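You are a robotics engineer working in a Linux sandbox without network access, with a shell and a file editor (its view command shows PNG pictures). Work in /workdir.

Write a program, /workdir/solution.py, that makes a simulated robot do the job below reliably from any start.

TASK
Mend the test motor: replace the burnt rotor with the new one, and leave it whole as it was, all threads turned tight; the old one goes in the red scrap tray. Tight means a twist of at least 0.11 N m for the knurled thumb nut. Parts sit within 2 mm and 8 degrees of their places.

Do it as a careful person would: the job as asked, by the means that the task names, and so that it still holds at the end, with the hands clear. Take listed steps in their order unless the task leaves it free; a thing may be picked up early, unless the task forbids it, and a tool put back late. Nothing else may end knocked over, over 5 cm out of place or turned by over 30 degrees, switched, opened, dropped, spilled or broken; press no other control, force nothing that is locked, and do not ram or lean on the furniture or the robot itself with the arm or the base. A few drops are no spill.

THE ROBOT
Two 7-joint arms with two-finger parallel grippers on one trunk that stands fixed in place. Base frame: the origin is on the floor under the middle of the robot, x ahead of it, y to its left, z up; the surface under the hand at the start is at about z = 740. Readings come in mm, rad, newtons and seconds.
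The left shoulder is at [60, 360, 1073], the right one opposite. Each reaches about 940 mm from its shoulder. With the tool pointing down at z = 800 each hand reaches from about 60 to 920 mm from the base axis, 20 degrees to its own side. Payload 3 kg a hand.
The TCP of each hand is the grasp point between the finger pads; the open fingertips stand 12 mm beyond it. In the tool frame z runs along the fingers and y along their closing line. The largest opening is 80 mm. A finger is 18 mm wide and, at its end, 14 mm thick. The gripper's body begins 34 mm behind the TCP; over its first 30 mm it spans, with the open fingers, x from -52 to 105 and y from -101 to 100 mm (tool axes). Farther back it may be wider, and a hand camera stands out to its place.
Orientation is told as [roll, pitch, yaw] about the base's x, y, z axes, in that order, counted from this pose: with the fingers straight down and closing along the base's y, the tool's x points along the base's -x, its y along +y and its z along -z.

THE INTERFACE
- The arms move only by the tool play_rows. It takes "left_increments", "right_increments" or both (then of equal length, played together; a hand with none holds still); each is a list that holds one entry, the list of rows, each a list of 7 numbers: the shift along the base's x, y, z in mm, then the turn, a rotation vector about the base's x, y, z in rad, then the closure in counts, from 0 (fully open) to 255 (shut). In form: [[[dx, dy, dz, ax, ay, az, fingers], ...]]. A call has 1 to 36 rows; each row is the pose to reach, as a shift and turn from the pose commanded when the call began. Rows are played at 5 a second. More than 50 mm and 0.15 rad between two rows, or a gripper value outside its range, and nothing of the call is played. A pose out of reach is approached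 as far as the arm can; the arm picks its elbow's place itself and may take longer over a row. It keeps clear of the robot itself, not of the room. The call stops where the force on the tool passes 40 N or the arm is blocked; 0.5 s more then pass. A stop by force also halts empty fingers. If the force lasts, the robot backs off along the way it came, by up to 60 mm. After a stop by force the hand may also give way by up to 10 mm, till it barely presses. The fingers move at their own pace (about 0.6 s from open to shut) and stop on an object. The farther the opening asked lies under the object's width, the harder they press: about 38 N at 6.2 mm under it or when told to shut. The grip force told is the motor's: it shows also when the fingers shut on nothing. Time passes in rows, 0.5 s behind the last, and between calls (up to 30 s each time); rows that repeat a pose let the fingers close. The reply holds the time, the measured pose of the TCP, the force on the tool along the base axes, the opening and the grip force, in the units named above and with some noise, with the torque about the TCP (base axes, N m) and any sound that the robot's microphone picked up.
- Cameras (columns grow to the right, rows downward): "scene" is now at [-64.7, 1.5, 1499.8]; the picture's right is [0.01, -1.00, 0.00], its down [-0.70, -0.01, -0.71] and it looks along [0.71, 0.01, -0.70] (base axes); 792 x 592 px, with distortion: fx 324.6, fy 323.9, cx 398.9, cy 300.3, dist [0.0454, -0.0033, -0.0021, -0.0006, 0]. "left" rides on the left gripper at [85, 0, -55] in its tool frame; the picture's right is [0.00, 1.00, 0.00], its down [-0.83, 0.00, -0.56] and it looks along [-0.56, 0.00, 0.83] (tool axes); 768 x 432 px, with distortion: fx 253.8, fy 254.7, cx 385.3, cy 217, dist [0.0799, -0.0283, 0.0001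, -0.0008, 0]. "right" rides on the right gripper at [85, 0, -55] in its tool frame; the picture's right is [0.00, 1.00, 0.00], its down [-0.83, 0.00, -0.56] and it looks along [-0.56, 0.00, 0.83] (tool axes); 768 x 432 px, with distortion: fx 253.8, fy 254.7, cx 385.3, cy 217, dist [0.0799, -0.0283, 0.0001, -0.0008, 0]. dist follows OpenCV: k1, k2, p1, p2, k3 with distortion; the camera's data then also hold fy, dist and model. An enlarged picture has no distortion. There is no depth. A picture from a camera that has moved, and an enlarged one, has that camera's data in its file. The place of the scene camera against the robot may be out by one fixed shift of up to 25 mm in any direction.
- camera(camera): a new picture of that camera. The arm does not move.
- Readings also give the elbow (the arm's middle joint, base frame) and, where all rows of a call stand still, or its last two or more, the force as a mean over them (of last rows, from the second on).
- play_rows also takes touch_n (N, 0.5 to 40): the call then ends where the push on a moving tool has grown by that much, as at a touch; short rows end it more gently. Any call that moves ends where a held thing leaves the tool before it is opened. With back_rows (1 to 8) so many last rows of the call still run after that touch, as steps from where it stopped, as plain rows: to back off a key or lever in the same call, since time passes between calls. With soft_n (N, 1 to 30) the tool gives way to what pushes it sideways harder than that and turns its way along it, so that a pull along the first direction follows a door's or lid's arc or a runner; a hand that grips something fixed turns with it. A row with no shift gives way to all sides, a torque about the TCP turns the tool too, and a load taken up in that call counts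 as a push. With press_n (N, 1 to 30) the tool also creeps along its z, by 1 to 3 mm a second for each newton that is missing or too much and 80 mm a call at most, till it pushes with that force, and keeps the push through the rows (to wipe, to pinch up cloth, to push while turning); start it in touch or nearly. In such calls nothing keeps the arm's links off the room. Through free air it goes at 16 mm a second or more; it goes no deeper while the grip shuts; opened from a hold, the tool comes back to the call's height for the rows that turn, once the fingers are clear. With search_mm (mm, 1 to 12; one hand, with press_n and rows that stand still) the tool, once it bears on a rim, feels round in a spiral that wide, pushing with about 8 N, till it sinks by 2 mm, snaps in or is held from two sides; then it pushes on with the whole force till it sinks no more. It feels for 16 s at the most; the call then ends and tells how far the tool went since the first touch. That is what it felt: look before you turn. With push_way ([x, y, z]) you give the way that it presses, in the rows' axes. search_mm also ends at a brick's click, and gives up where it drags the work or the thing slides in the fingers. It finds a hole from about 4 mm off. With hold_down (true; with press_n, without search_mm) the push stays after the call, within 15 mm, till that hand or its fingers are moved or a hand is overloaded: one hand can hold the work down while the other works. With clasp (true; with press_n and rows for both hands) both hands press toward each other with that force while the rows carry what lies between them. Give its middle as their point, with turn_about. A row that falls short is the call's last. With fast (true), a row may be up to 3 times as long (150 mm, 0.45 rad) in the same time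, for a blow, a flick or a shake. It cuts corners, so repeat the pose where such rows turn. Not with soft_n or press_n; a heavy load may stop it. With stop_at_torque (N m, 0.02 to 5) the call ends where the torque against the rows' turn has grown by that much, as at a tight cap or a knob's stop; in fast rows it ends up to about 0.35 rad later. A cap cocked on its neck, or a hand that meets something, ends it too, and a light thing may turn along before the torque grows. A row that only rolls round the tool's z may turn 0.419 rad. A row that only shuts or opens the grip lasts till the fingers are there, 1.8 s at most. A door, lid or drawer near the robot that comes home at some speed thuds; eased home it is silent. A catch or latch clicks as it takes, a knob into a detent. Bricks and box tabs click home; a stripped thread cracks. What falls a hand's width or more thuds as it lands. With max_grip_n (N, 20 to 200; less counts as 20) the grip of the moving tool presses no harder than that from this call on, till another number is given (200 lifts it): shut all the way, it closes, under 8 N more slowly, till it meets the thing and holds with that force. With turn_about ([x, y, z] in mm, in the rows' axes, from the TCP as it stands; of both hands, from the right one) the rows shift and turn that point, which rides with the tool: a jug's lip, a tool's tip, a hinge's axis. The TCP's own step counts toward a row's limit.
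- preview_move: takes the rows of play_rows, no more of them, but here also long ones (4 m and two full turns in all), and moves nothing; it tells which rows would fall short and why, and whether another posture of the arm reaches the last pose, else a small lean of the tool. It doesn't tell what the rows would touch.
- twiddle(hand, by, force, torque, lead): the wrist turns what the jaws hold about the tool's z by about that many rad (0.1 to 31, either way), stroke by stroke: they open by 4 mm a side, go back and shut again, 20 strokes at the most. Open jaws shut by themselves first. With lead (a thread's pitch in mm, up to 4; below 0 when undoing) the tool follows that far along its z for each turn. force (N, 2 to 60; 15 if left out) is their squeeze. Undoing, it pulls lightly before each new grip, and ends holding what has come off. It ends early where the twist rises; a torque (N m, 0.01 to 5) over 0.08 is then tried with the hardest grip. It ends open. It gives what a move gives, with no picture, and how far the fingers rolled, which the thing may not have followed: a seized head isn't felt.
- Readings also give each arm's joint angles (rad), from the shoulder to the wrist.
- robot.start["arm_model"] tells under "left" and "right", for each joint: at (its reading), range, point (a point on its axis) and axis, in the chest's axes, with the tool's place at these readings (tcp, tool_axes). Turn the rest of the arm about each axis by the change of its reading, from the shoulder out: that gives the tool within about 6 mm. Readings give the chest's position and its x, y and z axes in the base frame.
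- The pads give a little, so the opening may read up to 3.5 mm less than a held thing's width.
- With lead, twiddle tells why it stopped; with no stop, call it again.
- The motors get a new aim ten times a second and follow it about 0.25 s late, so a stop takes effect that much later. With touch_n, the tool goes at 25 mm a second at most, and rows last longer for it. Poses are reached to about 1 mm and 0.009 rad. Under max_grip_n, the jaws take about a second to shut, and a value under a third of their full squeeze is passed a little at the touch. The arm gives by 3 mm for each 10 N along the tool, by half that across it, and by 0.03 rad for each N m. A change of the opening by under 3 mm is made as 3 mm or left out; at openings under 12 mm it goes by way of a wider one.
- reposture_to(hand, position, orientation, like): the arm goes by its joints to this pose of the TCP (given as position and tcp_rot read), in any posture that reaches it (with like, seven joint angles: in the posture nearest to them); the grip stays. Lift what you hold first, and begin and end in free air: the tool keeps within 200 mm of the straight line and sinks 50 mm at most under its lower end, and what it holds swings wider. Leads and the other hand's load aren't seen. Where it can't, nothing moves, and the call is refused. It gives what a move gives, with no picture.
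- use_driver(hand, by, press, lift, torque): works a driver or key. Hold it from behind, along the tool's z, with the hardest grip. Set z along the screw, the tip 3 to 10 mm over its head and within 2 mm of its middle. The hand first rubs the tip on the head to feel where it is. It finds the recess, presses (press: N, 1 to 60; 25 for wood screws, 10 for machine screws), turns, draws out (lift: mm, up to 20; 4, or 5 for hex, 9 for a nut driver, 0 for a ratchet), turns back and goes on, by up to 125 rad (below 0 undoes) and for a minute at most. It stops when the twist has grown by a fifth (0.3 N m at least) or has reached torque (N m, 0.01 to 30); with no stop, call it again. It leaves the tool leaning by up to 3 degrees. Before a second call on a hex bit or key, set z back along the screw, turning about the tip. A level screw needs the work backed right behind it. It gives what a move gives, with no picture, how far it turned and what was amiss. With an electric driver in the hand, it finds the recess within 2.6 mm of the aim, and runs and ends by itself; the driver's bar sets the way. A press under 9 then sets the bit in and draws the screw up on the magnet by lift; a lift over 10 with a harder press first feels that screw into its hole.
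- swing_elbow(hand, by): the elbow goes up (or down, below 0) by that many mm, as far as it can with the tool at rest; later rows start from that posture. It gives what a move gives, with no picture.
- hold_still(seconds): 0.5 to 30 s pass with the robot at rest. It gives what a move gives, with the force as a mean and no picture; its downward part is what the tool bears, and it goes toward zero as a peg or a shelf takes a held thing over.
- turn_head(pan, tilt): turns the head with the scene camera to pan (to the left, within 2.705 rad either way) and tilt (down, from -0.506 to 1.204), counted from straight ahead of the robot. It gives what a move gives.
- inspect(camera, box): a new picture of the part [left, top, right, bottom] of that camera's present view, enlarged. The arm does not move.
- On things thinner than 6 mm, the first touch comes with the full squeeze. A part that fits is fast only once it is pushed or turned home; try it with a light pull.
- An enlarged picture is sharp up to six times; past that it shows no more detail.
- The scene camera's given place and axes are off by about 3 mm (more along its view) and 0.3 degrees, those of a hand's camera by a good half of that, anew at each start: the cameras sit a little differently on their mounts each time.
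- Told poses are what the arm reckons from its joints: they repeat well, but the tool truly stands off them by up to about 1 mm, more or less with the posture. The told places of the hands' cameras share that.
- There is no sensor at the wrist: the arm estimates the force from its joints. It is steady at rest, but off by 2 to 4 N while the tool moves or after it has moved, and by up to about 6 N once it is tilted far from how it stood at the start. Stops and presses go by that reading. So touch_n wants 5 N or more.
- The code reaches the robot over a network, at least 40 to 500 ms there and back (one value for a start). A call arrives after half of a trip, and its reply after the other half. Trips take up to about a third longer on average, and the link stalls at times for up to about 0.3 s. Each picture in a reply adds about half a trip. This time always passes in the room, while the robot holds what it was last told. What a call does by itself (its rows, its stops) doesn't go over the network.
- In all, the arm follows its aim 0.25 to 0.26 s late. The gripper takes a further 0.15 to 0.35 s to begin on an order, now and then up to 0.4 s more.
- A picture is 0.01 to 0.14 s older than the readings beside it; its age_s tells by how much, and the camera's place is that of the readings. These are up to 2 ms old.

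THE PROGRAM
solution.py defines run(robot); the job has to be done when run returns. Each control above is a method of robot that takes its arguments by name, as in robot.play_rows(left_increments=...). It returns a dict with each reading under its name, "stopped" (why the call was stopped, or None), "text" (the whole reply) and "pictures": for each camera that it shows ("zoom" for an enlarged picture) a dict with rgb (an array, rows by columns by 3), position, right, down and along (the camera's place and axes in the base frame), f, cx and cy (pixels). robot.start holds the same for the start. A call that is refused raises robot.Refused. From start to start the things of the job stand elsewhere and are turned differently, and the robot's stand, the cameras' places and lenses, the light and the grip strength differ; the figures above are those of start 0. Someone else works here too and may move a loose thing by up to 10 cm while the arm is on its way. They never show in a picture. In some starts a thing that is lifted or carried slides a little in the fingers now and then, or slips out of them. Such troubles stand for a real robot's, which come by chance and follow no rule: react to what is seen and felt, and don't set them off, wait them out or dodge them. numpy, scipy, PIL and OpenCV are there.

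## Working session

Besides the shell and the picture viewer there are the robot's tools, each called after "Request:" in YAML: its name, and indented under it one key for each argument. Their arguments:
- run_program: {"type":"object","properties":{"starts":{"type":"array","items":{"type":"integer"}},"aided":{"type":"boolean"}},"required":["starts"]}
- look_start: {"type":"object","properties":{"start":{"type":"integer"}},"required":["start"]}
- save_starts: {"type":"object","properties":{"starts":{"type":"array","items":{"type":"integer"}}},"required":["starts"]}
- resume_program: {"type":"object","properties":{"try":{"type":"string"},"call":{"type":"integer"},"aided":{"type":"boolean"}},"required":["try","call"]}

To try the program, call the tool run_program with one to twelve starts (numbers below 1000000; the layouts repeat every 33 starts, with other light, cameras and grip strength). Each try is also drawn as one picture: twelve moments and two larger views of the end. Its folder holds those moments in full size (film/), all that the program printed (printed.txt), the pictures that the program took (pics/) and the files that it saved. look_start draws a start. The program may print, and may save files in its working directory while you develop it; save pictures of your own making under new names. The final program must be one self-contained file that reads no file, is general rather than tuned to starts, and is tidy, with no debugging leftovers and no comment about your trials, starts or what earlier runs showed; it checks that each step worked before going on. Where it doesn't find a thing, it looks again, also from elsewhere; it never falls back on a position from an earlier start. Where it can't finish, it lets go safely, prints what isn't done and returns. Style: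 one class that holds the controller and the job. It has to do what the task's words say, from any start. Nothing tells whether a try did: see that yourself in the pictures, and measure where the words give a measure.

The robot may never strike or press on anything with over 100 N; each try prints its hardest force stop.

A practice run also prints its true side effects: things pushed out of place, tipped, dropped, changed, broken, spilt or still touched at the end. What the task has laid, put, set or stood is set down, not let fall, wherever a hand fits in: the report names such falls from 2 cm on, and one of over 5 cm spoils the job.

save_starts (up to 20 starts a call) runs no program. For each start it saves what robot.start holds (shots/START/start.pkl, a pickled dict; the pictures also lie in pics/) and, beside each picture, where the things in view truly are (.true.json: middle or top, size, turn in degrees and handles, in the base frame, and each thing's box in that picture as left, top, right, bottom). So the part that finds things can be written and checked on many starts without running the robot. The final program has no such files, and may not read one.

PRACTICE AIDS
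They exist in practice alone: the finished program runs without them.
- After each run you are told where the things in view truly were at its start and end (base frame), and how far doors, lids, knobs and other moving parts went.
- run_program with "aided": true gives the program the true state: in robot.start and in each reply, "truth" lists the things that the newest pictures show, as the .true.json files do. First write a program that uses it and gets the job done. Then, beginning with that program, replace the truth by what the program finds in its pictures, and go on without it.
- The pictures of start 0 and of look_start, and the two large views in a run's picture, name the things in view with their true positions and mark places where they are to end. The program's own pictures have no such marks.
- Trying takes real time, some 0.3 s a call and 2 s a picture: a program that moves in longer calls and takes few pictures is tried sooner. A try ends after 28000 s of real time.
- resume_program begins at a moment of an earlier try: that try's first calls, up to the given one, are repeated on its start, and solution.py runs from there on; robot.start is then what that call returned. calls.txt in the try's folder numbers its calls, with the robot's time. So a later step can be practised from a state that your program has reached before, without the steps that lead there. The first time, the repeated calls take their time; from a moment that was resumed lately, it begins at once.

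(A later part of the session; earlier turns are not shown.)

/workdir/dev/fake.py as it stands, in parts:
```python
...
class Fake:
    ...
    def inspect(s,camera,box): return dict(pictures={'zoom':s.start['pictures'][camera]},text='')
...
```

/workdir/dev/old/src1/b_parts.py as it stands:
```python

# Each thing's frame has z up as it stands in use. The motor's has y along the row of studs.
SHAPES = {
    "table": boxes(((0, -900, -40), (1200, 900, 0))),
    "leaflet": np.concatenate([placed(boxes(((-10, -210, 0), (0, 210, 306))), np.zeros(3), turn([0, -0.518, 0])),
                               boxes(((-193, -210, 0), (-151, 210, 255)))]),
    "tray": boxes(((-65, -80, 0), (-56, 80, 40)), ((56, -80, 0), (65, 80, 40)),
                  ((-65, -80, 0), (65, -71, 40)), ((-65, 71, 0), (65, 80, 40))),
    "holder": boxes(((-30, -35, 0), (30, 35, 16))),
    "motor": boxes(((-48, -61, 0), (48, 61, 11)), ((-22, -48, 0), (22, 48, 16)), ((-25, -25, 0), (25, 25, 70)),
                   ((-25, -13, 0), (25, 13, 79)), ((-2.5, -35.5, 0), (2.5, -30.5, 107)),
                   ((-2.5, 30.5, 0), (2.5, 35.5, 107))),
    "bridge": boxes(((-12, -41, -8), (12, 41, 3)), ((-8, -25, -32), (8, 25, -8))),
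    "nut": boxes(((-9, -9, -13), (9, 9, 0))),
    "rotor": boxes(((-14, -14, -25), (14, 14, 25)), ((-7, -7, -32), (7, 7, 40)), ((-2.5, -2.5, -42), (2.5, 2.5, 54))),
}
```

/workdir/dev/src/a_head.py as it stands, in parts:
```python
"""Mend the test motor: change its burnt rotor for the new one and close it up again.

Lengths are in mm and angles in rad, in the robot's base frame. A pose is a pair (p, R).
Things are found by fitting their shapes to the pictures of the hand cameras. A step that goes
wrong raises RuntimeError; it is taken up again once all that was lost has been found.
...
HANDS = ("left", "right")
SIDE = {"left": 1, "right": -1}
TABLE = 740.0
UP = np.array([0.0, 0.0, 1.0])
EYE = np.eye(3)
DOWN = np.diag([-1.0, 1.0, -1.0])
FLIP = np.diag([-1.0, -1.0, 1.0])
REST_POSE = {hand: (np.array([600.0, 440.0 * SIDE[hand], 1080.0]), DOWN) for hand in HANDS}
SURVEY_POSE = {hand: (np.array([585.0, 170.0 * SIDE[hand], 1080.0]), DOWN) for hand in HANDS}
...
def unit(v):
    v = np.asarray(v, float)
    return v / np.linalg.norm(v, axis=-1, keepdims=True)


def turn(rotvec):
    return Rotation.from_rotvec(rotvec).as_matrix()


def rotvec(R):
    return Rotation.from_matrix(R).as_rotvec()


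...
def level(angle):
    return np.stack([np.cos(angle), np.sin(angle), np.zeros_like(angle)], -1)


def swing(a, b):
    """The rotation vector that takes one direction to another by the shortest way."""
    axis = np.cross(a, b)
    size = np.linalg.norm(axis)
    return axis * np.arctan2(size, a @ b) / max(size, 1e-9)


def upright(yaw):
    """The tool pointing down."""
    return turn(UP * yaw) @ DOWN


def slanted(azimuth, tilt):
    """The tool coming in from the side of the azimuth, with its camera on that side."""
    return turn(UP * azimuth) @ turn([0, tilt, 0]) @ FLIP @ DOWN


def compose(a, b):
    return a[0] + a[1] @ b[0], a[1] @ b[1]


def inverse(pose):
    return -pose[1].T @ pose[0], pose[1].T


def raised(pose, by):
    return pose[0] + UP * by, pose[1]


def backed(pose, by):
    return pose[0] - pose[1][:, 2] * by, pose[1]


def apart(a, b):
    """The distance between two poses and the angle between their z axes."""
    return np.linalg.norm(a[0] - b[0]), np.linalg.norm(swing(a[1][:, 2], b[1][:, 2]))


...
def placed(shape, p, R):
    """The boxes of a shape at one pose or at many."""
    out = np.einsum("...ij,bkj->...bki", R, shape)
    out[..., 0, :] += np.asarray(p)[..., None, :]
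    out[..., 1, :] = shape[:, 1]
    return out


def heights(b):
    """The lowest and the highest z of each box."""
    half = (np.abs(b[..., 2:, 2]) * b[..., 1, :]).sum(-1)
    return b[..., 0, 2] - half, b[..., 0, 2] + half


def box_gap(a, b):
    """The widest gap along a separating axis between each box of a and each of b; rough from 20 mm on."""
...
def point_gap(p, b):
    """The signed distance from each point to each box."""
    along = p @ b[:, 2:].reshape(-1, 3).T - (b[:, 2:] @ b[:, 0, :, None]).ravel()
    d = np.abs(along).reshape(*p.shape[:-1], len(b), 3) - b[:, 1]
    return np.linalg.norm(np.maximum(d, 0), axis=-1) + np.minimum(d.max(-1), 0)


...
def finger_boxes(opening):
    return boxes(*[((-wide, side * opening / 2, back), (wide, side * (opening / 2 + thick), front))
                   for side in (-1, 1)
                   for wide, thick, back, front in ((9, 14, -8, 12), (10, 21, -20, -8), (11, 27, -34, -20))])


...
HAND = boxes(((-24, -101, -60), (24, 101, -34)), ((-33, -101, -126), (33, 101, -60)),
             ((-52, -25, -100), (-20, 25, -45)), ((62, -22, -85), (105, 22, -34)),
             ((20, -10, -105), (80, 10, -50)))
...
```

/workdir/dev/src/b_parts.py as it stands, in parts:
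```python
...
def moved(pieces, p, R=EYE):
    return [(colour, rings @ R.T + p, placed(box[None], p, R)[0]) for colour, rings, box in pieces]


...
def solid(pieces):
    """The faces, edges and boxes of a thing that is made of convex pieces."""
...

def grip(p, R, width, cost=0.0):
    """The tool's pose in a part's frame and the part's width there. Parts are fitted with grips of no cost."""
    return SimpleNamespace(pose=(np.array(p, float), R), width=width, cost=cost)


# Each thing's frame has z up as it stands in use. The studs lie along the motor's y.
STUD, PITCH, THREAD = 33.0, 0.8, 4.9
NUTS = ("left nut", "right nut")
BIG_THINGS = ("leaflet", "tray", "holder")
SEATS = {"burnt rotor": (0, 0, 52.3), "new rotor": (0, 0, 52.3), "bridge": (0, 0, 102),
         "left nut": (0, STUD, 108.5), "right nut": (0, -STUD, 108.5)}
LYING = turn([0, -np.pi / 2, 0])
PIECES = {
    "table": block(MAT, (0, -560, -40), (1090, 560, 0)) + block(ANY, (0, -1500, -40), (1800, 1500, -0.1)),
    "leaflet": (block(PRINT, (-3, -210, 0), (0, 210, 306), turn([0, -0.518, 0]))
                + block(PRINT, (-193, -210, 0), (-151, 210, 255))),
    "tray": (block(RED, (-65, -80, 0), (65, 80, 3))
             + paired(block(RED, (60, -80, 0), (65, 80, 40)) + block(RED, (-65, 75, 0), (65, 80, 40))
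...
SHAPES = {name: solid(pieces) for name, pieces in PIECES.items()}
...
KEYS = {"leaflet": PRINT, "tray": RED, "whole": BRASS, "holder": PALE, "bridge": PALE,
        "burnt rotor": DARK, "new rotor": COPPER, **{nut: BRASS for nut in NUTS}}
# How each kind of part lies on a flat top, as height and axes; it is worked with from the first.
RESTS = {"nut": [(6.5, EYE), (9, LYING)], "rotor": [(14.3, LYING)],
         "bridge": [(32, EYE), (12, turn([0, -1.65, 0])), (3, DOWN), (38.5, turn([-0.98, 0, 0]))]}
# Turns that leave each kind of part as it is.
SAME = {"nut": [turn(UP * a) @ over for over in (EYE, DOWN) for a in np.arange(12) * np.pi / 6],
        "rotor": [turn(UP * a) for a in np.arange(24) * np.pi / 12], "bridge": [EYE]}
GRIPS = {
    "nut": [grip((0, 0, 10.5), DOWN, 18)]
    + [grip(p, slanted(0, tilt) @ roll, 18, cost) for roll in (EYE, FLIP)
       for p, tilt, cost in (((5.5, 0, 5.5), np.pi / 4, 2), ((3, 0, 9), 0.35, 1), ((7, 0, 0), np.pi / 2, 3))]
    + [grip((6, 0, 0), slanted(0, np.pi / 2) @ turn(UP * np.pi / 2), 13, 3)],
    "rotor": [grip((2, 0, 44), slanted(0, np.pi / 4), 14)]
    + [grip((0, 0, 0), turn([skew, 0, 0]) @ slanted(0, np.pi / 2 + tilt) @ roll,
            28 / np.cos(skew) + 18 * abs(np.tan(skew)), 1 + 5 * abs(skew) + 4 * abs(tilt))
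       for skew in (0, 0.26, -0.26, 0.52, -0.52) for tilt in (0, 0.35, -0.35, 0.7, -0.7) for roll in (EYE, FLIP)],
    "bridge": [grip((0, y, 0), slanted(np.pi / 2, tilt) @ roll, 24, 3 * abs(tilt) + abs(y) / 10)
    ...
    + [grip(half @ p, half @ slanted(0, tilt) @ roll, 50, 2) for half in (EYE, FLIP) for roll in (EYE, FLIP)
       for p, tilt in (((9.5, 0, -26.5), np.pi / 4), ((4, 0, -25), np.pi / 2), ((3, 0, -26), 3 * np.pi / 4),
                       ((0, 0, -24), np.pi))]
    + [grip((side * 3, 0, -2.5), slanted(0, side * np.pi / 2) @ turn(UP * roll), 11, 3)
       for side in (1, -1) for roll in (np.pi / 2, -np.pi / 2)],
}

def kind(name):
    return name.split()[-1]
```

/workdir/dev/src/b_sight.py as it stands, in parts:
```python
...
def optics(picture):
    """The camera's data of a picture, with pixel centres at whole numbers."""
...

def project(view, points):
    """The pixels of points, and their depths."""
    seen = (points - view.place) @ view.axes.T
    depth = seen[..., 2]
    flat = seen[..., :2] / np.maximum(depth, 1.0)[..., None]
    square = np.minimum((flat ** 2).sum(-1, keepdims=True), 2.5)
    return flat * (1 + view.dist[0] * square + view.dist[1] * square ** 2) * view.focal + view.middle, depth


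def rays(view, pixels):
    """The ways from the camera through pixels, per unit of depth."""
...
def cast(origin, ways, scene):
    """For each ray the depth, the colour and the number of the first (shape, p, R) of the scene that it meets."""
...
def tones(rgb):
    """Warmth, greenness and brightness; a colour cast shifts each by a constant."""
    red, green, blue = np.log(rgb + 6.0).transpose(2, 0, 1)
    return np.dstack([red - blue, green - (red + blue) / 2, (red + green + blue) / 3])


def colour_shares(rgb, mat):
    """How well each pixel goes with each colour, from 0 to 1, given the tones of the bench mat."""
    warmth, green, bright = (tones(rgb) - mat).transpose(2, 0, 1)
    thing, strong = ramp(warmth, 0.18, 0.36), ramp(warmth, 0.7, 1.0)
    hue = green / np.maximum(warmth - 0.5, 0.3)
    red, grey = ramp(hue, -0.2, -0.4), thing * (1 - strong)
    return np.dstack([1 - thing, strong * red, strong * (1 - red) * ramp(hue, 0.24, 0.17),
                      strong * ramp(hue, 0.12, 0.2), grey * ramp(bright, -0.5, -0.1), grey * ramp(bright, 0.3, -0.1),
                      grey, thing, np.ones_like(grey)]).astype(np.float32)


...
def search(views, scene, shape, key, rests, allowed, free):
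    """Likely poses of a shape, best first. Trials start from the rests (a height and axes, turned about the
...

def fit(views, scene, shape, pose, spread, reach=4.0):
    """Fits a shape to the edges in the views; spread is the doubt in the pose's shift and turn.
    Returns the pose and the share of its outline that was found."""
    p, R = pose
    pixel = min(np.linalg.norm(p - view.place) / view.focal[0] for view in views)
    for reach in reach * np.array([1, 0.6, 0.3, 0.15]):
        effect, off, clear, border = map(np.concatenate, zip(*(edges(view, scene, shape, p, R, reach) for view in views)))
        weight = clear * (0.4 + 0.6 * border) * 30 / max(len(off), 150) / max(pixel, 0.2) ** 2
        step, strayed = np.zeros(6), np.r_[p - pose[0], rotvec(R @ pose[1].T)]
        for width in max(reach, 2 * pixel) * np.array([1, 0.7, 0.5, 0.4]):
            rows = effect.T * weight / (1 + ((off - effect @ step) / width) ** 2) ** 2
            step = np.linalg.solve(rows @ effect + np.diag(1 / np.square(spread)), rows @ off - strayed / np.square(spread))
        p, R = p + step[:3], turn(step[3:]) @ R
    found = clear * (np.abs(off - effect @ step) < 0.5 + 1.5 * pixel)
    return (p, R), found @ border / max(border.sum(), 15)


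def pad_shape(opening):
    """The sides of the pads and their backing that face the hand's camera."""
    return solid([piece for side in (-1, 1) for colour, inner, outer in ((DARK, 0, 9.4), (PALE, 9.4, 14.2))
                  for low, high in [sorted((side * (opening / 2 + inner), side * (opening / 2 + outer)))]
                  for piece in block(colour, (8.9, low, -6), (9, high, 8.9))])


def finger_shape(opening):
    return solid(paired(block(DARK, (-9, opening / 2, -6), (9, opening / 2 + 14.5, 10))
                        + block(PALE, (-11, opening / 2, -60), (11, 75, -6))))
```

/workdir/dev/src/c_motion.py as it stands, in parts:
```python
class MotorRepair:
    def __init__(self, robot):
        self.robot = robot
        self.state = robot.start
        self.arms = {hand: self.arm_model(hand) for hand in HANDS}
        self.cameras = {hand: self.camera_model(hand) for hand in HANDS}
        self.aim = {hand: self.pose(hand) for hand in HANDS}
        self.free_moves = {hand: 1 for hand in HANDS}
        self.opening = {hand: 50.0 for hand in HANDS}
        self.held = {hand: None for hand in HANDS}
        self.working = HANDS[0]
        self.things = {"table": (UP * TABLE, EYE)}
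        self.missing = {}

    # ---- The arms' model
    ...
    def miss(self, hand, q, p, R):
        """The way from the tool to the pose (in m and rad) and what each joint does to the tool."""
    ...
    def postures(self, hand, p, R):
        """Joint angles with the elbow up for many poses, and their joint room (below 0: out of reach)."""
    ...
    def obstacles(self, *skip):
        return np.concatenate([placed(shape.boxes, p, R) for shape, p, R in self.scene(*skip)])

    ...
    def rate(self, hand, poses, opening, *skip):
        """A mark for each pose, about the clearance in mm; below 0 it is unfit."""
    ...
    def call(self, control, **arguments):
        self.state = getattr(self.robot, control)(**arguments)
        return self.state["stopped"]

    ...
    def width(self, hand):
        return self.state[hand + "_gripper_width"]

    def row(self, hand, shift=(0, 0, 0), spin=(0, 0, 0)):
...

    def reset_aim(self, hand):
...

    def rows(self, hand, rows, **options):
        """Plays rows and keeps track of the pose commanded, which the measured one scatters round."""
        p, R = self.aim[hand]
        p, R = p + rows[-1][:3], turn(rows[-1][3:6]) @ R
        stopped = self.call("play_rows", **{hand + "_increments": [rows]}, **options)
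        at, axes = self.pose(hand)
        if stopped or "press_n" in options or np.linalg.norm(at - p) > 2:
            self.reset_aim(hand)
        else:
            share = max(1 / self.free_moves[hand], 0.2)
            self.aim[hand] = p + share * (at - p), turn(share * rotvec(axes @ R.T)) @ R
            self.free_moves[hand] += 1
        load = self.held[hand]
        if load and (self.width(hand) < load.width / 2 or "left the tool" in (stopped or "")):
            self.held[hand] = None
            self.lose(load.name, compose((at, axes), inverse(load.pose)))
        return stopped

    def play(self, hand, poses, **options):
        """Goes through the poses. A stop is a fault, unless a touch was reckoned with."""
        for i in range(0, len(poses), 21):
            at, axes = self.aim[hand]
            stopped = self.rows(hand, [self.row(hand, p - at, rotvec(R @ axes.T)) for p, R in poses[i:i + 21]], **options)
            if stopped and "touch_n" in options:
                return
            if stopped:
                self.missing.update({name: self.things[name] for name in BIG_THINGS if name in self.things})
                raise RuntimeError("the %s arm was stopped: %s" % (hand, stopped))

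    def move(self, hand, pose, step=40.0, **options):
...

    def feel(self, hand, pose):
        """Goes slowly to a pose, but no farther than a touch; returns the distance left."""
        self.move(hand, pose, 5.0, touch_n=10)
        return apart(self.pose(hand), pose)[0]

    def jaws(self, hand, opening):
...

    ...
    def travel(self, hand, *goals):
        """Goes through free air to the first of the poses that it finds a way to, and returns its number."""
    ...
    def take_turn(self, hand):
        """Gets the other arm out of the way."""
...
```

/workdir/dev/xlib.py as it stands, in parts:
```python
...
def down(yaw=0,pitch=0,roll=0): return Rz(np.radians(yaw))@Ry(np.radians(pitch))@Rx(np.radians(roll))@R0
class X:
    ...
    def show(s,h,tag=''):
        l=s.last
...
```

```bash
cd /workdir/dev; python - <<'E'
import re
s=open('src/b_parts.py').read()
old=s[s.index('def grip(p, R'):s.index("# Each thing's frame")]
new='''def foot(shape, R):
    """How high a shape's origin stands when it rests on a flat top with these axes."""
    return -(shape.ends @ R[2]).min()


def grip(p, R, width, cost=0.0, skew=0.0):
    """The tool's pose in a part's frame as the fingers come, and once they have squared the part between them.
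    Parts are fitted with the grips of no cost."""
    p = np.array(p, float)
    return SimpleNamespace(pose=(p, turn([skew, 0, 0]) @ R), shut=(p, R), width=width, cost=cost,
                           opening=width / np.cos(skew) + 18 * abs(np.tan(skew)) + 12)


'''
s=s.replace(old,new)
old=s[s.index('# How each kind of part lies'):s.index("# Turns that leave")]
new='''# How each kind of part lies on a flat top; it is worked with from the first, which it falls into from the leans.
RESTS = {"nut": [EYE, LYING], "rotor": [LYING], "bridge": [EYE, turn([0, -1.65, 0]), DOWN, turn([-0.98, 0, 0])]}
LEANS = {"nut": (0, 0.5), "rotor": (0, 0.3, 0.5), "bridge": (0,)}
# Heights over the seat at which each kind of part is clear of the motor, and is about to enter it.
LIFTS = {"nut": (25, 12), "rotor": (115, 62), "bridge": (45, 20)}
'''
s=s.replace(old,new)
s=s.replace('''    + [grip((0, 0, 0), turn([skew, 0, 0]) @ slanted(0, np.pi / 2 + tilt) @ roll,
            28 / np.cos(skew) + 18 * abs(np.tan(skew)), 1 + 5 * abs(skew) + 4 * abs(tilt))
''','''    + [grip((0, 0, 0), slanted(0, np.pi / 2 + tilt) @ roll, 28, 1 + 5 * abs(skew) + 4 * abs(tilt), skew)
''')
s=s.replace('''       for p, tilt in (((9.5, 0, -26.5), np.pi / 4), ((4, 0, -25), np.pi / 2), ((3, 0, -26), 3 * np.pi / 4),
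                       ((0, 0, -24), np.pi))]
    + [grip((side * 3, 0, -2.5), slanted(0, side * np.pi / 2) @ turn(UP * roll), 11, 3)
       for side in (1, -1) for roll in (np.pi / 2, -np.pi / 2)],
''','''       for p, tilt in (((5, 0, -25), np.pi / 2), ((4, 0, -27), 3 * np.pi / 4), ((0, 0, -27), np.pi))],
''')
s=s.replace('''STUD, PITCH, THREAD = 33.0, 0.8, 4.9
''','''STUD, PITCH, THREAD = 33.0, 0.8, 4.9
STROKE = 5.2
LEAD = PITCH * STROKE / (2 * np.pi)
''')
s+='''

def squared(name, pose):
    """A part's pose as seen, less what can't be seen well: a slight lean, and a round part's roll."""
    p, R = pose
    if kind(name) == "nut" and R[2, 2] < 0:
        R = R @ DOWN
    axis = UP if R[2, 2] > 0.99 else R[:, 2]
    if kind(name) == "bridge":
        return p, turn(swing(R[:, 2], axis)) @ R
    x = unit(UP - axis * axis[2] + [1e-6, 0, 0])
    return p, np.column_stack([x, np.cross(axis, x), axis])


def leaned(name, poses):
    """The poses in which a part may be let go to come to rest in one of the given ones."""
    return [(p + UP * (foot(SHAPES[name], R @ tip) - foot(SHAPES[name], R)), R @ tip)
            for tip in turn(np.outer(LEANS[kind(name)], [0, 1, 0])) for p, R in poses]
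'''
open('src/b_parts.py','w').write(s)

s=open('src/b_sight.py').read()
s=s.replace('''def fit(views, scene, shape, pose, spread, reach=4.0):
    """Fits a shape to the edges in the views; spread is the doubt in the pose's shift and turn.
    Returns the pose and the share of its outline that was found."""
    p, R = pose
''','''def fit(views, scene, shape, pose, spread, reach=4.0, axes=EYE):
    """Fits a shape to the edges in the views; spread is the doubt in the pose's shift and turn, by these axes.
    Returns the pose and the share of its outline that was found."""
    p, R = pose
    axes = np.kron(np.eye(2), axes)
    trust = axes / np.square(spread) @ axes.T
''')
s=s.replace('''np.linalg.solve(rows @ effect + np.diag(1 / np.square(spread)), rows @ off - strayed / np.square(spread))''','''np.linalg.solve(rows @ effect + trust, rows @ off - trust @ strayed)''')
open('src/b_sight.py','w').write(s)

s=open('src/c_motion.py').read()
s=s.replace('''        self.missing = {}
''','''        self.missing = {name: AHEAD for name in ("leaflet", "tray", "whole", "holder", "new rotor")}
        self.laid = set()
''')
s=s.replace('''self.missing.update({name: self.things[name] for''','''self.missing.update({name: self.things[name][0] for''')
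s=s.replace('''            self.lose(load.name, compose((at, axes), inverse(load.pose)))
''','''            self.lose(load.name, at, "has slipped from the fingers")
''')
s=s.replace('''    def feel(self, hand, pose):
        """Goes slowly to a pose, but no farther than a touch; returns the distance left."""
        self.move(hand, pose, 5.0, touch_n=10)
''','''    def feel(self, hand, pose, step=3.0):
        """Goes slowly to a pose, but no farther than a touch; returns the distance left."""
        self.move(hand, pose, step, touch_n=10)
''')
open('src/c_motion.py','w').write(s)
s=open('src/a_head.py').read()
s=s.replace('''REST_POSE =''','''AHEAD = np.array([750.0, 0.0, TABLE])
REST_POSE =''')
open('src/a_head.py','w').write(s)
E
cat > src/d_look.py <<'E'

    # ---- Looking

    def camera_model(self, hand):
        lens = optics(self.state["pictures"][hand])
        mount = compose(inverse(self.pose(hand)), (lens.place, lens.axes.T))
        return SimpleNamespace(lens=lens, told=mount, mount=mount, mat=None)

    def picture(self, hand, point=None, size=0.0):
        """A view from the hand's camera: all that it sees, or a field of that size round a point."""
        camera, load = self.cameras[hand], self.held[hand]
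        if point is None:
            picture = self.robot.camera(camera=hand)["pictures"][hand]
        else:
            lens = mounted(camera.lens, compose(self.pose(hand), camera.mount))
            pixel, depth = project(lens, point)
            half = np.clip(lens.focal[1] * size / 2 / max(depth, 50), 36, lens.size[1] / 2)
            pixel = np.clip(pixel, half, lens.size - half)
            box = [*map(float, pixel - half), *map(float, pixel + half)]
            picture = self.robot.inspect(camera=hand, box=box)["pictures"]["zoom"]
        view = optics(picture)
        view.tool = compose((view.place, view.axes.T), inverse(camera.told))
        view = mounted(view, compose(view.tool, camera.mount))
        view.own = [(finger_shape(self.width(hand)), *view.tool)]
        if load:
            view.own.append((SHAPES[load.name], *compose(view.tool, inverse(load.pose))))
        view.rgb = cv2.GaussianBlur(picture["rgb"].astype(np.float32), (0, 0), 0.8)
        if camera.mat is None:
            camera.mat = mat_tones(view)
        view.shares = colour_shares(view.rgb, camera.mat)
        return view

    def survey(self):
        """A view of the bench from each hand. The first time, each camera's true mount is found from the pads."""
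        for hand in sorted(HANDS, key=lambda hand: SIDE[hand] * self.aim[hand][0][1]):
            self.travel(hand, SURVEY_POSE[hand])
        views = []
        for hand, camera in self.cameras.items():
            first, view = camera.mat is None, self.picture(hand)
            if first:
                close = self.picture(hand, view.tool[0], 60)
                close.own = []
                tool, quality = fit([close], [], pad_shape(self.width(hand)), close.tool, [2] * 3 + [0.003] * 3, 5)
                if quality > 0.15:
                    camera.mount = compose(inverse(tool), (close.place, close.axes.T))
            views.append(mounted(view, compose(view.tool, camera.mount)))
        return views

    def lookout(self, point, height, views=()):
        """Takes a hand to where it sees the point from so high, and from a side that the views don't show."""
        poses = [backed((point, slanted(azimuth, tilt)), height / np.cos(tilt))
                 for tilt in (0, -0.35, 0.35, -0.7) for azimuth in np.arange(12) * np.pi / 6]
        eyes = np.array([compose(pose, self.cameras[self.working].mount)[0] for pose in poses])
        fresh = np.min([np.full(len(eyes), 150)] + [np.linalg.norm(eyes - view.place, axis=1) for view in views], 0)
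        worth = fresh / 30 + 6 * (cast(point + UP * 5, eyes - point, self.scene())[0] > 1) + 8 * unit(eyes - point)[:, 2]
        choices = sorted(((min(mark, 12) + gain + 2 * (hand == self.working), hand, number) for hand in HANDS
                          for number, (mark, gain) in enumerate(zip(self.rate(hand, poses, 50), worth)) if mark > 4),
                         reverse=True)
        if not choices:
            return None
        hand = choices[0][1]
        self.take_turn(hand)
        self.travel(hand, *[poses[number] for _, which, number in choices if which == hand])
        return hand

    def spot(self, name, views):
        """The pose at which a thing fits the views best, and how well it does."""
        shape, scene, part = SHAPES[name], self.scene(name), name in SEATS

        def allowed(p, R):
            if name == "leaflet":
                return (np.abs(p[:, 0] - 600) < 150) & (np.abs(p[:, 1]) < 400) & (R[:, 0, 0] > 0.8)
            raised_top = part and np.linalg.norm((p - self.things["motor"][0])[:, :2], axis=1) < 70
            return (np.abs(p[:, 0] - 780) < 300) & (np.abs(p[:, 1]) < 540) & ((p[:, 2] < TABLE + 55) | raised_top)

        rests, spread = [(TABLE, EYE)], (10, 10, 0.5, 0.003, 0.003, 0.2)
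        if part:
            rests = [(TABLE + top + foot(shape, R), R) for R in RESTS[kind(name)] for top in (0, 12, 70, 102)]
            spread = (10, 10, 5, 0.15, 0.15, 0.2)
        poses = search(views, scene, shape, KEYS[name], rests, allowed, 0.5 * part)
        if part:
            poses.append(self.seat(name))
        reach = np.clip(shape.radius / 8, 4, 20)
        return max((fit(views, scene, shape, pose, spread, reach) for pose in poses),
                   key=lambda result: result[1], default=(None, 0.0))

    def find(self, name, views):
        """Looks for a missing thing in the views, then in new ones from ever farther round its last place."""
        for shift in [(0, 0)] * 4 + [(0, 220), (0, -220), (130, 0), (-90, 130), (-90, -130), (0, 400), (0, -400)]:
            pose, quality = self.spot(name, views[-3:]) if len(views) > 1 else (None, 0.0)
            if name in SEATS and quality > 0.15:
                hand = self.lookout(pose[0], 110, views[-2:])
                close = [self.picture(hand, pose[0], 2 * SHAPES[name].radius + 40)] if hand else []
                pose, quality = self.spot(name, close + views[-2:])
            if quality > 0.33:
                return pose
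            point = np.clip(self.missing[name] + (*shift, 0), (620, -420, TABLE), (900, 420, TABLE))
            hand = self.lookout(point, 200 if name in SEATS else 340, views)
            if hand:
                views.append(self.picture(hand))
        raise RuntimeError("the %s is nowhere to be seen" % name)

    def find_missing(self):
        views = [] if set(self.missing) <= set(SEATS) else self.survey()
        for name in list(self.missing):
            pose = self.find(name, views)
            del self.missing[name]
            if name == "whole":
                self.things.update(base=pose, motor=pose)
                self.things.update({part: self.seat(part) for part in SEATS if part != "new rotor"})
            else:
                self.things[name] = squared(name, pose) if name in SEATS else pose

    def lose(self, name, place, why="is not where it was"):
        self.things.pop(name, None)
        self.missing[name] = place
        raise RuntimeError("the %s %s" % (name, why))

    def seat(self, name):
        return compose(self.things["motor"], (np.array(SEATS[name], float), EYE))

    def height(self, name):
        """How high a part stands over its seat; infinite unless it is on the motor and in line with the seat."""
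        if name not in self.things:
            return np.inf
        p, R = compose(inverse(self.seat(name)), self.things[name])
        return p[2] if np.hypot(*p[:2]) < 5 and R[2, 2] > 0.98 else np.inf

    def see_motor(self, view, *skip):
        """Fits the motor, which is a little loose on its base, and moves the parts on it along."""
        old = self.things["motor"]
        parts = {name: compose(inverse(old), self.things[name]) for name in SEATS if self.height(name) < np.inf}
        sure = [name for name in parts if name not in skip]
        shape = solid(PIECES["motor"] + [piece for name in sure for piece in moved(PIECES[name], *parts[name])])
        guess = np.append(old[0][:2], TABLE), turn(swing(old[1][:, 2], UP)) @ old[1]
        pose, quality = fit([view], self.scene("motor", *sure), shape, guess, (2, 2, 1, 0.001, 0.001, 0.03))
        if quality > 0.25:
            self.things.update({name: compose(pose, at) for name, at in parts.items()}, motor=pose)

    def look(self, hand, name):
        """Sees where a part stands now, and returns how far that is from where it was thought to be."""
        before, shape = self.things[name], SHAPES[name]
        if self.height(name) < np.inf:
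            view = self.picture(hand, raised(self.things["motor"], 90)[0], 115)
            self.see_motor(view, name)
            spread = (0.3, 0.3, 3, 0.01, 0.01, 0.01)
        else:
            view = self.picture(hand, before[0], 2 * shape.radius + 30)
            spread = (5, 5, 1, 0.04, 0.04, 0.2)
        pose, quality = fit([view], self.scene(name), shape, self.things[name], spread, 6)
        if quality < 0.3:
            self.lose(name, before[0])
        self.things[name] = squared(name, pose)
        return np.linalg.norm(pose[0] - before[0]) + apart(pose, before)[1] * shape.radius

    def see_load(self, hand, view):
        """Sees how the held part sits in the fingers; returns whether it could be made out."""
        load = self.held[hand]
        shape, *guess = view.own.pop()
        pose, quality = fit([view], self.scene(), shape, guess, (2, 0.3, 2, 0.01, 0.08, 0.01), 6, view.tool[1])
        if quality > 0.3:
            load.pose = compose(inverse(pose), view.tool)
        view.own.append((shape, *compose(view.tool, inverse(load.pose))))
        return quality > 0.3

    def look_at_load(self, hand):
        load = self.held[hand]
        middle = compose(self.aim[hand], inverse(load.pose))[0]
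        return self.see_load(hand, self.picture(hand, middle, 2 * SHAPES[load.name].radius + 30))
E
cat > src/e_handle.py <<'E'

    # ---- Planning

    def holds(self, hand, name, poses, in_part, opening):
        """The ways for the tool to stand at a pose in a part's frame with the part at one of the poses, best first."""
        fingers, found = finger_boxes(opening), []
        for number, (p, R) in enumerate(poses):
            for same in SAME[kind(name)]:
                tool = compose((p, R @ same), in_part)
                rise = max(TABLE + 1.5 - heights(placed(fingers, *tool))[0].min(), 0) if tool[1][2, 2] < -0.54 else 99
                if rise < 5:
                    found.append(SimpleNamespace(tool=raised(tool, rise), rise=rise, part=(p, R @ same), number=number))
        marks = self.rate(hand, [backed(hold.tool, by) for hold in found for by in (0, 25, 50)], opening, name)
        for hold, mark in zip(found, marks.reshape(-1, 3).min(1)):
            turning = np.linalg.norm(rotvec(hold.tool[1] @ self.aim[hand][1].T))
            hold.mark = min(mark, 12)
            hold.worth = hold.mark - 3 * hold.number / len(poses) - turning / 2 - hold.rise
        return sorted((hold for hold in found if hold.mark > 1), key=lambda hold: -hold.worth)

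    def plan(self, name, goals, grips):
        """The hand and the grip that serve best to take a part to one of the goals, or None."""
        best, best_worth = None, -np.inf
        for grip in sorted(grips, key=lambda grip: grip.cost):
            for hand in sorted(HANDS, key=lambda hand: hand != self.working):
                mark, cost = 12, grip.cost + 2 * (hand != self.working)
                for poses, in_part in (([self.things[name]], grip.pose), (goals, grip.shut)):
                    if mark - cost > best_worth:
                        holds = self.holds(hand, name, poses, in_part, grip.opening)
                        mark = min(mark, max((hold.mark for hold in holds), default=-np.inf))
                if mark - cost > best_worth:
                    best, best_worth = (hand, grip), mark - cost
        return best

    def spots(self, name, hands, rest, in_part):
        """Poses of a part on free places of the mat near the motor, where one of the hands has room for it."""
        shape = SHAPES[name]
        grid = np.array([(x, y, TABLE) for x in range(600, 930, 40) for y in range(-480, 481, 40)])
        grid = grid[point_gap(grid, self.obstacles("table", name)).min(1) > shape.radius + 30]
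        cost = np.linalg.norm(grid - self.things["motor"][0], axis=1)
        if name != "new rotor" and "new rotor" in self.things:
            cost += 2 * np.maximum(180 - np.linalg.norm(grid - self.things["new rotor"][0], axis=1), 0)
        yaws = turn(np.outer(np.arange(0, 12, 12 if kind(name) == "nut" else 1), UP * np.pi / 6))
        poses = [(p + UP * foot(shape, rest), yaw @ rest) for p in grid[cost.argsort()] for yaw in yaws]
        tools = [raised(compose(pose, in_part), 2) for pose in poses]
        marks = np.max([self.rate(hand, tools, 50, name) for hand in hands], 0)
        return [pose for pose, mark in zip(poses, marks) if mark > min(marks.max() - 3, 10)][:5 * len(yaws)]

    # ---- Picking up and setting down

    def pick(self, hand, name, grip):
        """Picks a part up; returns False if it turned out to lie otherwise than planned for."""
        self.take_turn(hand)
        self.opening[hand] = grip.opening
        holds = self.holds(hand, name, [self.things[name]], grip.pose, grip.opening)
        self.travel(hand, *[backed(hold.tool, 50) for hold in holds])
        if self.look(hand, name) > 6:
            return False
        holds = self.holds(hand, name, [self.things[name]], grip.pose, grip.opening)
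        holds = [hold for hold in holds if np.linalg.norm(rotvec(hold.tool[1] @ self.aim[hand][1].T)) < 0.2]
        if not holds:
            return False
        tool = holds[0].tool
        self.move(hand, backed(tool, 30))
        if self.feel(hand, tool, 5.0) > 3 or not self.shut(hand, grip):
            self.release(hand, grip.opening)
            self.lose(name, tool[0], "could not be gripped")
        lift = LIFTS[kind(name)][0] if self.height(name) < np.inf else 30
        offset = tool[1].T @ (self.aim[hand][0] - raised(tool, -holds[0].rise)[0]) * [1, 0, 1]
        self.take_on(hand, name, grip, offset)
        self.move(hand, raised(self.aim[hand], lift), 10.0)
        return True

    def shut(self, hand, grip):
        self.jaws(hand, 0)
        return abs(self.width(hand) - grip.width) < 4.5

    def take_on(self, hand, name, grip, offset=np.zeros(3)):
        self.things.pop(name, None)
        self.laid.discard(name)
        self.held[hand] = SimpleNamespace(name=name, pose=compose(grip.shut, (offset, EYE)), width=grip.width)

    def release(self, hand, opening):
        self.held[hand] = None
        self.jaws(hand, opening)
        self.move(hand, backed(self.aim[hand], 50), 15.0)

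    def take(self, name, goals, grips):
        """Picks a part up with one of the grips that suits a goal; first lays it handier, if need be."""
        rest, work = RESTS[kind(name)][0], GRIPS[kind(name)][0]
        for _ in range(6):
            direct = self.plan(name, goals, grips)
            if direct:
                if self.pick(direct[0], name, direct[1]):
                    return direct[0]
                continue
            able = [hand for hand in HANDS if any(self.holds(hand, name, goals, g.shut, g.opening) for g in grips)]
            spots = self.spots(name, able or HANDS, rest, work.pose)
            staged = self.plan(name, leaned(name, spots), GRIPS[kind(name)])
            if not staged:
                self.hand_over(name)
            elif self.pick(staged[0], name, staged[1]):
                self.set_down(staged[0], spots)
        raise RuntimeError("the %s can't be taken in hand" % name)

    def hand_over(self, name):
        """Rights a part that has fallen over by passing it from one hand to the other, and sets it down."""
        def body(grip):
            return placed(np.concatenate([HAND, finger_boxes(grip.opening)]), *grip.shut)

        work = [grip for grip in GRIPS[kind(name)] if not grip.cost]
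        grips = [grip for grip in GRIPS[kind(name)] if box_gap(body(grip), body(work[0])).min() > 3]
        first = self.plan(name, [self.things[name]], grips)
        if not first:
            raise RuntimeError("the %s lies where no hand can take it" % name)
        giver, taker = first[0], HANDS[first[0] == "left"]
        if not self.pick(giver, name, first[1]):
            return
        self.look_at_load(giver)
        load = self.held[giver]
        across = turn(swing(unit(work[0].pose[1][:, 2] - load.pose[1][:, 2]), np.array([0, SIDE[giver], 0])))
        options = [((np.array([x, y, TABLE + z]), turn(UP * yaw) @ turn([0, roll, 0]) @ across), grip)
                   for x in (680, 760) for y in (0, 130, -130) for z in (170, 240) for yaw in (0, 0.4, -0.4)
                   for roll in np.arange(12) * np.pi / 6 for grip in work]
        giving = [compose(pose, load.pose) for pose, _ in options]
        taking = [compose(pose, grip.pose) for pose, grip in options]
        marks = np.min([self.rate(giver, giving, 50), self.rate(taker, taking, 50),
                        self.rate(taker, [backed(tool, 60) for tool in taking], 50)], 0)
        best = np.argmax(np.minimum(marks, 15) - [tool[0][2] / 50 + 5 * tool[1][2, 2] for tool in taking])
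        grip = options[best][1]
        self.travel(giver, giving[best])
        self.look_at_load(giver)
        tool = compose(compose(self.aim[giver], inverse(load.pose)), grip.pose)
        self.opening[taker] = grip.opening
        self.travel(taker, backed(tool, 60))
        if self.feel(taker, tool, 5.0) > 3 or not self.shut(taker, grip):
            self.release(taker, grip.opening)
            raise RuntimeError("the %s could not be passed to the other hand" % name)
        self.take_on(taker, name, grip)
        self.release(giver, first[1].opening)
        self.put_aside(taker)

    def bring(self, hand, goals, height):
        """Carries the held part to so high over the best of the goals, and returns the hold for that."""
        load = self.held[hand]
        self.take_turn(hand)
        holds = self.holds(hand, load.name, goals, load.pose, load.width + 12)
        return holds[self.travel(hand, *[raised(hold.tool, height) for hold in holds])]

    def set_down(self, hand, rests):
        """Sets the held part down by feel, so that it comes to lie in one of the poses, and looks at it."""
        load = self.held[hand]
        hold = self.bring(hand, leaned(load.name, rests), 30)
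        self.look_at_load(hand)
        tool = raised(compose(hold.part, load.pose), hold.rise)
        self.move(hand, raised(tool, 12), 15.0)
        self.feel(hand, raised(tool, -1))
        self.things[load.name] = squared(load.name, rests[hold.number % len(rests)])
        self.laid.add(load.name)
        self.release(hand, load.width + 12)
        self.look(hand, load.name)

    def put_aside(self, hand):
        """Sets the held part down on a free place, as upright as the grip allows."""
        load = self.held[hand]
        for rest in RESTS[kind(load.name)]:
            spots = self.spots(load.name, [hand], rest, load.pose)
            if self.holds(hand, load.name, leaned(load.name, spots), load.pose, load.width + 12):
                return self.set_down(hand, spots)
        raise RuntimeError("there is no place to set the %s down" % load.name)

    # ---- Fitting parts

    def take_to_fit(self, name):
        return self.take(name, [self.seat(name)], [grip for grip in GRIPS[kind(name)] if not grip.cost])

    def line_up(self, hand, tool):
        """Looks at the held part and the motor on the way down; returns the tool's pose with the part seated."""
        load = self.held[hand]
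        for lift in LIFTS[kind(load.name)]:
            self.move(hand, raised(tool, lift), 12.0)
            middle = compose(self.aim[hand], inverse(load.pose))[0]
            top = np.append(self.seat(load.name)[0][:2], TABLE + 85)
            view = self.picture(hand, (middle + top) / 2, abs(middle - top)[2] + 2 * SHAPES[load.name].radius + 20)
            if not self.see_load(hand, view):
                raise RuntimeError("the %s has shifted in the fingers" % load.name)
            self.see_motor(view)
            p, R = self.seat(load.name)
            axes = tool[1] @ load.pose[1].T
            if kind(load.name) == "nut":
                askew = np.hypot(*load.pose[0][:2]) > 2.5 or abs(axes[2, 2]) < 0.992
                tool = compose((p, axes), load.pose)
            else:
                tool = compose((p, R if load.name == "bridge" else turn(swing(axes[:, 2], UP)) @ axes), load.pose)
                askew = self.rate(hand, [tool], load.width + 8)[0] < 0
            if askew:
                raise RuntimeError("the %s sits askew in the fingers" % load.name)
        self.move(hand, raised(tool, lift), 12.0)
        return tool

    def press(self, hand, tool, force):
        """Presses the held part down; if it stays well over the pose, feels round for the way in."""
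        self.rows(hand, [self.row(hand)] * 10, press_n=force, push_way=[0, 0, -1])
        if self.pose(hand)[0][2] > tool[0][2] + 3:
            self.rows(hand, [self.row(hand)] * 3, press_n=force, push_way=[0, 0, -1], search_mm=3)

    def install(self, name):
        """Puts the rotor or the bridge in its seat."""
        if self.height(name) > 1.5:
            hand = self.take_to_fit(name)
            load = self.held[hand]
            tool = self.line_up(hand, self.bring(hand, [self.seat(name)], LIFTS[kind(name)][0]).tool)
            if self.feel(hand, raised(tool, 3)) > 3 or name == "bridge":
                self.press(hand, raised(tool, 1), 8)
            self.things[name] = self.seat(name)
            self.release(hand, load.width + 12)
            self.look(hand, name)
        if self.height(name) > 1.5:
            raise RuntimeError("the %s has not gone home" % name)

    def clear_away(self, name):
        """Gets a part off the motor and its base."""
        if point_gap(self.things[name][0], placed(SHAPES["base"].boxes, *raised(self.things["base"], 0)))[0] < 120:
            if np.linalg.norm((self.things[name][0] - self.things["base"][0])[:2]) < 75:
                rest, work = RESTS[kind(name)][0], GRIPS[kind(name)][0]
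                spots = self.spots(name, HANDS, rest, work.pose)
                self.put_aside(self.take(name, leaned(name, spots), GRIPS[kind(name)]))

    def in_tray(self, name):
        return (np.abs(compose(inverse(self.things["tray"]), self.things[name])[0]) < (60, 75, 35)).all()

    def tray_poses(self, name):
        return [compose(self.things["tray"], (level(yaw) * 6 + UP * (3 + foot(SHAPES[name], LYING)), turn(UP * yaw) @ LYING))
                for yaw in np.arange(12) * np.pi / 6]

    def scrap(self, name):
        """Lays a part in the tray; one that has only fallen in is laid anew, if it can be gripped."""
        goals, grips = leaned(name, self.tray_poses(name)), GRIPS[kind(name)]
        if self.in_tray(name) and (name in self.laid or not self.plan(name, goals, grips)):
            return
        hand = self.take(name, goals, grips)
        self.bring(hand, goals, 70)
        old = self.things["tray"]
        pose, quality = fit([self.picture(hand)], self.scene("tray"), SHAPES["tray"], old, (5, 5, 0.5, 0.003, 0.003, 0.1), 8)
        if quality < 0.25:
            self.lose("tray", old[0])
        self.things["tray"] = pose
        self.set_down(hand, self.tray_poses(name))
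        if not self.in_tray(name):
            raise RuntimeError("the %s is not in the tray" % name)

    # ---- The nuts

    def wound(self, hand, name, way):
        """The tool's pose on a seated nut with the wrist at the start of a stroke; way 1 tightens and -1 undoes."""
        p = compose(self.seat(name), GRIPS["nut"][0].pose)[0]
        q = self.postures(hand, p[None], DOWN[None])[0][0]
        to_middle = (self.arms[hand]["range"][6].mean() - q[6]) * self.miss(hand, q, p, DOWN)[1][6, 5]
        return p, upright(to_middle + way * STROKE / 2)

    def straddle(self, name, way):
        """Sets a hand's open fingers round a nut that is on its stud, and returns the hand."""
        choice = self.plan(name, [self.things[name]], GRIPS["nut"][:1])
        if not choice:
            raise RuntimeError("no hand reaches the %s" % name)
        hand = choice[0]
        self.take_turn(hand)
        self.opening[hand] = 27
        self.travel(hand, raised(self.wound(hand, name, way), 45))
        self.look(hand, name)
        tool = raised(self.wound(hand, name, way), np.clip(self.height(name), 0, THREAD))
        self.move(hand, raised(tool, 15))
        if self.feel(hand, tool) > 3:
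            self.release(hand, 27)
            self.lose(name, tool[0], "could not be gripped")
        return hand

    def stroke(self, hand, way, pivot=np.zeros(3), **options):
        """Turns a nut as far as the wrist goes, about a point so far from the TCP, lets go and turns back."""
        spins = np.outer(np.linspace(0, STROKE, 14), way * self.aim[hand][1][:, 2])
        self.opening[hand] = 0
        shifts = pivot - turn(spins) @ pivot + spins * LEAD / STROKE
        stopped = self.rows(hand, [self.row(hand, shift, spin) for shift, spin in zip(shifts, spins)], **options)
        gripped = abs(self.width(hand) - GRIPS["nut"][0].width) < 4.5
        self.opening[hand] = 27
        if stopped or not gripped or self.rows(hand, [self.row(hand, spin=-spin) for spin in spins]):
            self.release(hand, 27)
            raise RuntimeError("a nut could not be turned")

    def twiddle(self, hand, way, **options):
        """Lets the wrist turn a nut on till there is a reason to stop, and returns that."""
        for _ in range(3):
            stopped = self.call("twiddle", hand=hand, by=way * 18, lead=way * PITCH, force=30, **options)
            self.reset_aim(hand)
            if stopped:
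                return stopped
        return ""

    def unscrew(self, name):
        if self.height(name) == np.inf:
            return self.clear_away(name)
        hand = self.straddle(name, -1)
        for _ in range(int((THREAD + 0.4 - max(self.height(name), 0.5)) / LEAD)):
            self.stroke(hand, -1)
        if "come off" not in self.twiddle(hand, -1):
            self.release(hand, 27)
            raise RuntimeError("the %s has not come off" % name)
        self.opening[hand] = 0
        self.take_on(hand, name, GRIPS["nut"][0])
        self.move(hand, raised(self.aim[hand], 15), 10.0)
        self.put_aside(hand)

    def screw_on(self, name):
        if self.height(name) > THREAD + 2:
            hand = self.take_to_fit(name)
            load, tool = self.held[hand], self.wound(hand, name, 1)
            self.travel(hand, raised(tool, LIFTS["nut"][0]))
            tool = self.line_up(hand, tool)
            self.press(hand, raised(tool, THREAD), 5)
            self.held[hand], self.things[name] = None, raised(self.seat(name), THREAD - LEAD)
            self.stroke(hand, 1, tool[1] @ inverse(load.pose)[0] * [1, 1, 0], press_n=5)
            self.release(hand, 27)
        hand = self.straddle(name, 1)
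        for _ in range(int((min(self.height(name), THREAD - LEAD) - 0.7) / LEAD)):
            self.stroke(hand, 1)
        tight = "torque" in self.twiddle(hand, 1, torque=0.2)
        self.things[name] = self.seat(name)
        self.release(hand, 27)
        self.look(hand, name)
        if not tight or self.height(name) > 1.5:
            raise RuntimeError("the %s is not tight on the bridge" % name)

    # ---- The job

    def tidy_up(self):
        """Gets ready for a step: everything is found and the hands are empty."""
        for hand in HANDS:
            if not self.held[hand] and self.opening[hand] < 20:
                self.jaws(hand, max(self.width(hand) + 12, 30))
        self.find_missing()
        for hand in HANDS:
            if self.held[hand]:
                self.put_aside(hand)

    def attempt(self, action, *arguments):
        try:
            action(*arguments)
            return True
        except (RuntimeError, self.robot.Refused) as fault:
            print("Trouble:", fault)
            return False

    def withdraw(self, hand):
        if self.held[hand]:
            self.attempt(self.put_aside, hand)
        self.travel(hand, REST_POSE[hand])

    def mend(self):
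        steps = [("take off", self.unscrew, nut) for nut in NUTS]
        steps += [("take off", self.clear_away, "bridge"), ("scrap", self.scrap, "burnt rotor"),
                  ("put in", self.install, "new rotor"), ("put on", self.install, "bridge")]
        steps += [("tighten", self.screw_on, nut) for nut in NUTS]
        for hand in HANDS:
            self.attempt(self.move, hand, raised(self.aim[hand], max(SURVEY_POSE[hand][0][2] - self.aim[hand][0][2], 0)))
        faults = 0
        while steps and faults < 7:
            if self.attempt(self.tidy_up) and self.attempt(*steps[0][1:]):
                steps, faults = steps[1:], 0
            else:
                faults += 1
        for hand in sorted(HANDS, key=lambda hand: hand != self.working):
            self.attempt(self.withdraw, hand)
        if steps:
            print("Not done:", ", ".join("%s the %s" % (deed, name) for deed, _, name in steps))
        else:
            print("The motor is mended.")


def run(robot):
    MotorRepair(robot).mend()
E
python - <<'E'
s=open('/workdir/dev/src/b_sight.py').read()
s=s.replace('''def project(view, points):''','''def mounted(view, pose):
    """The same view with its camera at a pose."""
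    return SimpleNamespace(**{**vars(view), "place": pose[0], "axes": pose[1].T})


def project(view, points):''')
s=s.replace('''def colour_shares(''','''def mat_tones(view):
    """The tones of the bench mat, from a view in which it fills most of the bench ahead."""
    ways = rays(view, np.stack(np.meshgrid(*(np.arange(0, n, 4) for n in view.size)), -1))
    on_top = view.place + ways * (TABLE - view.place[2]) / ways[..., 2:]
    return np.median(tones(view.rgb)[::4, ::4][(np.abs(on_top[..., :2] - (850, 0)) < (200, 500)).all(-1)], 0)


def colour_shares(''')
open('/workdir/dev/src/b_sight.py','w').write(s)
s=open('/workdir/dev/src/e_handle.py').read()
s=s.replace('''        if point_gap(self.things[name][0], placed(SHAPES["base"].boxes, *raised(self.things["base"], 0)))[0] < 120:
            if np.linalg.norm((self.things[name][0] - self.things["base"][0])[:2]) < 75:
                rest, work = RESTS[kind(name)][0], GRIPS[kind(name)][0]
                spots = self.spots(name, HANDS, rest, work.pose)
                self.put_aside(self.take(name, leaned(name, spots), GRIPS[kind(name)]))
''','''        if np.linalg.norm((self.things[name][0] - self.things["base"][0])[:2]) < 70:
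            spots = self.spots(name, HANDS, RESTS[kind(name)][0], GRIPS[kind(name)][0].pose)
            self.put_aside(self.take(name, leaned(name, spots), GRIPS[kind(name)]))
''')
open('/workdir/dev/src/e_handle.py','w').write(s)
E
```

```text
(no output)
```

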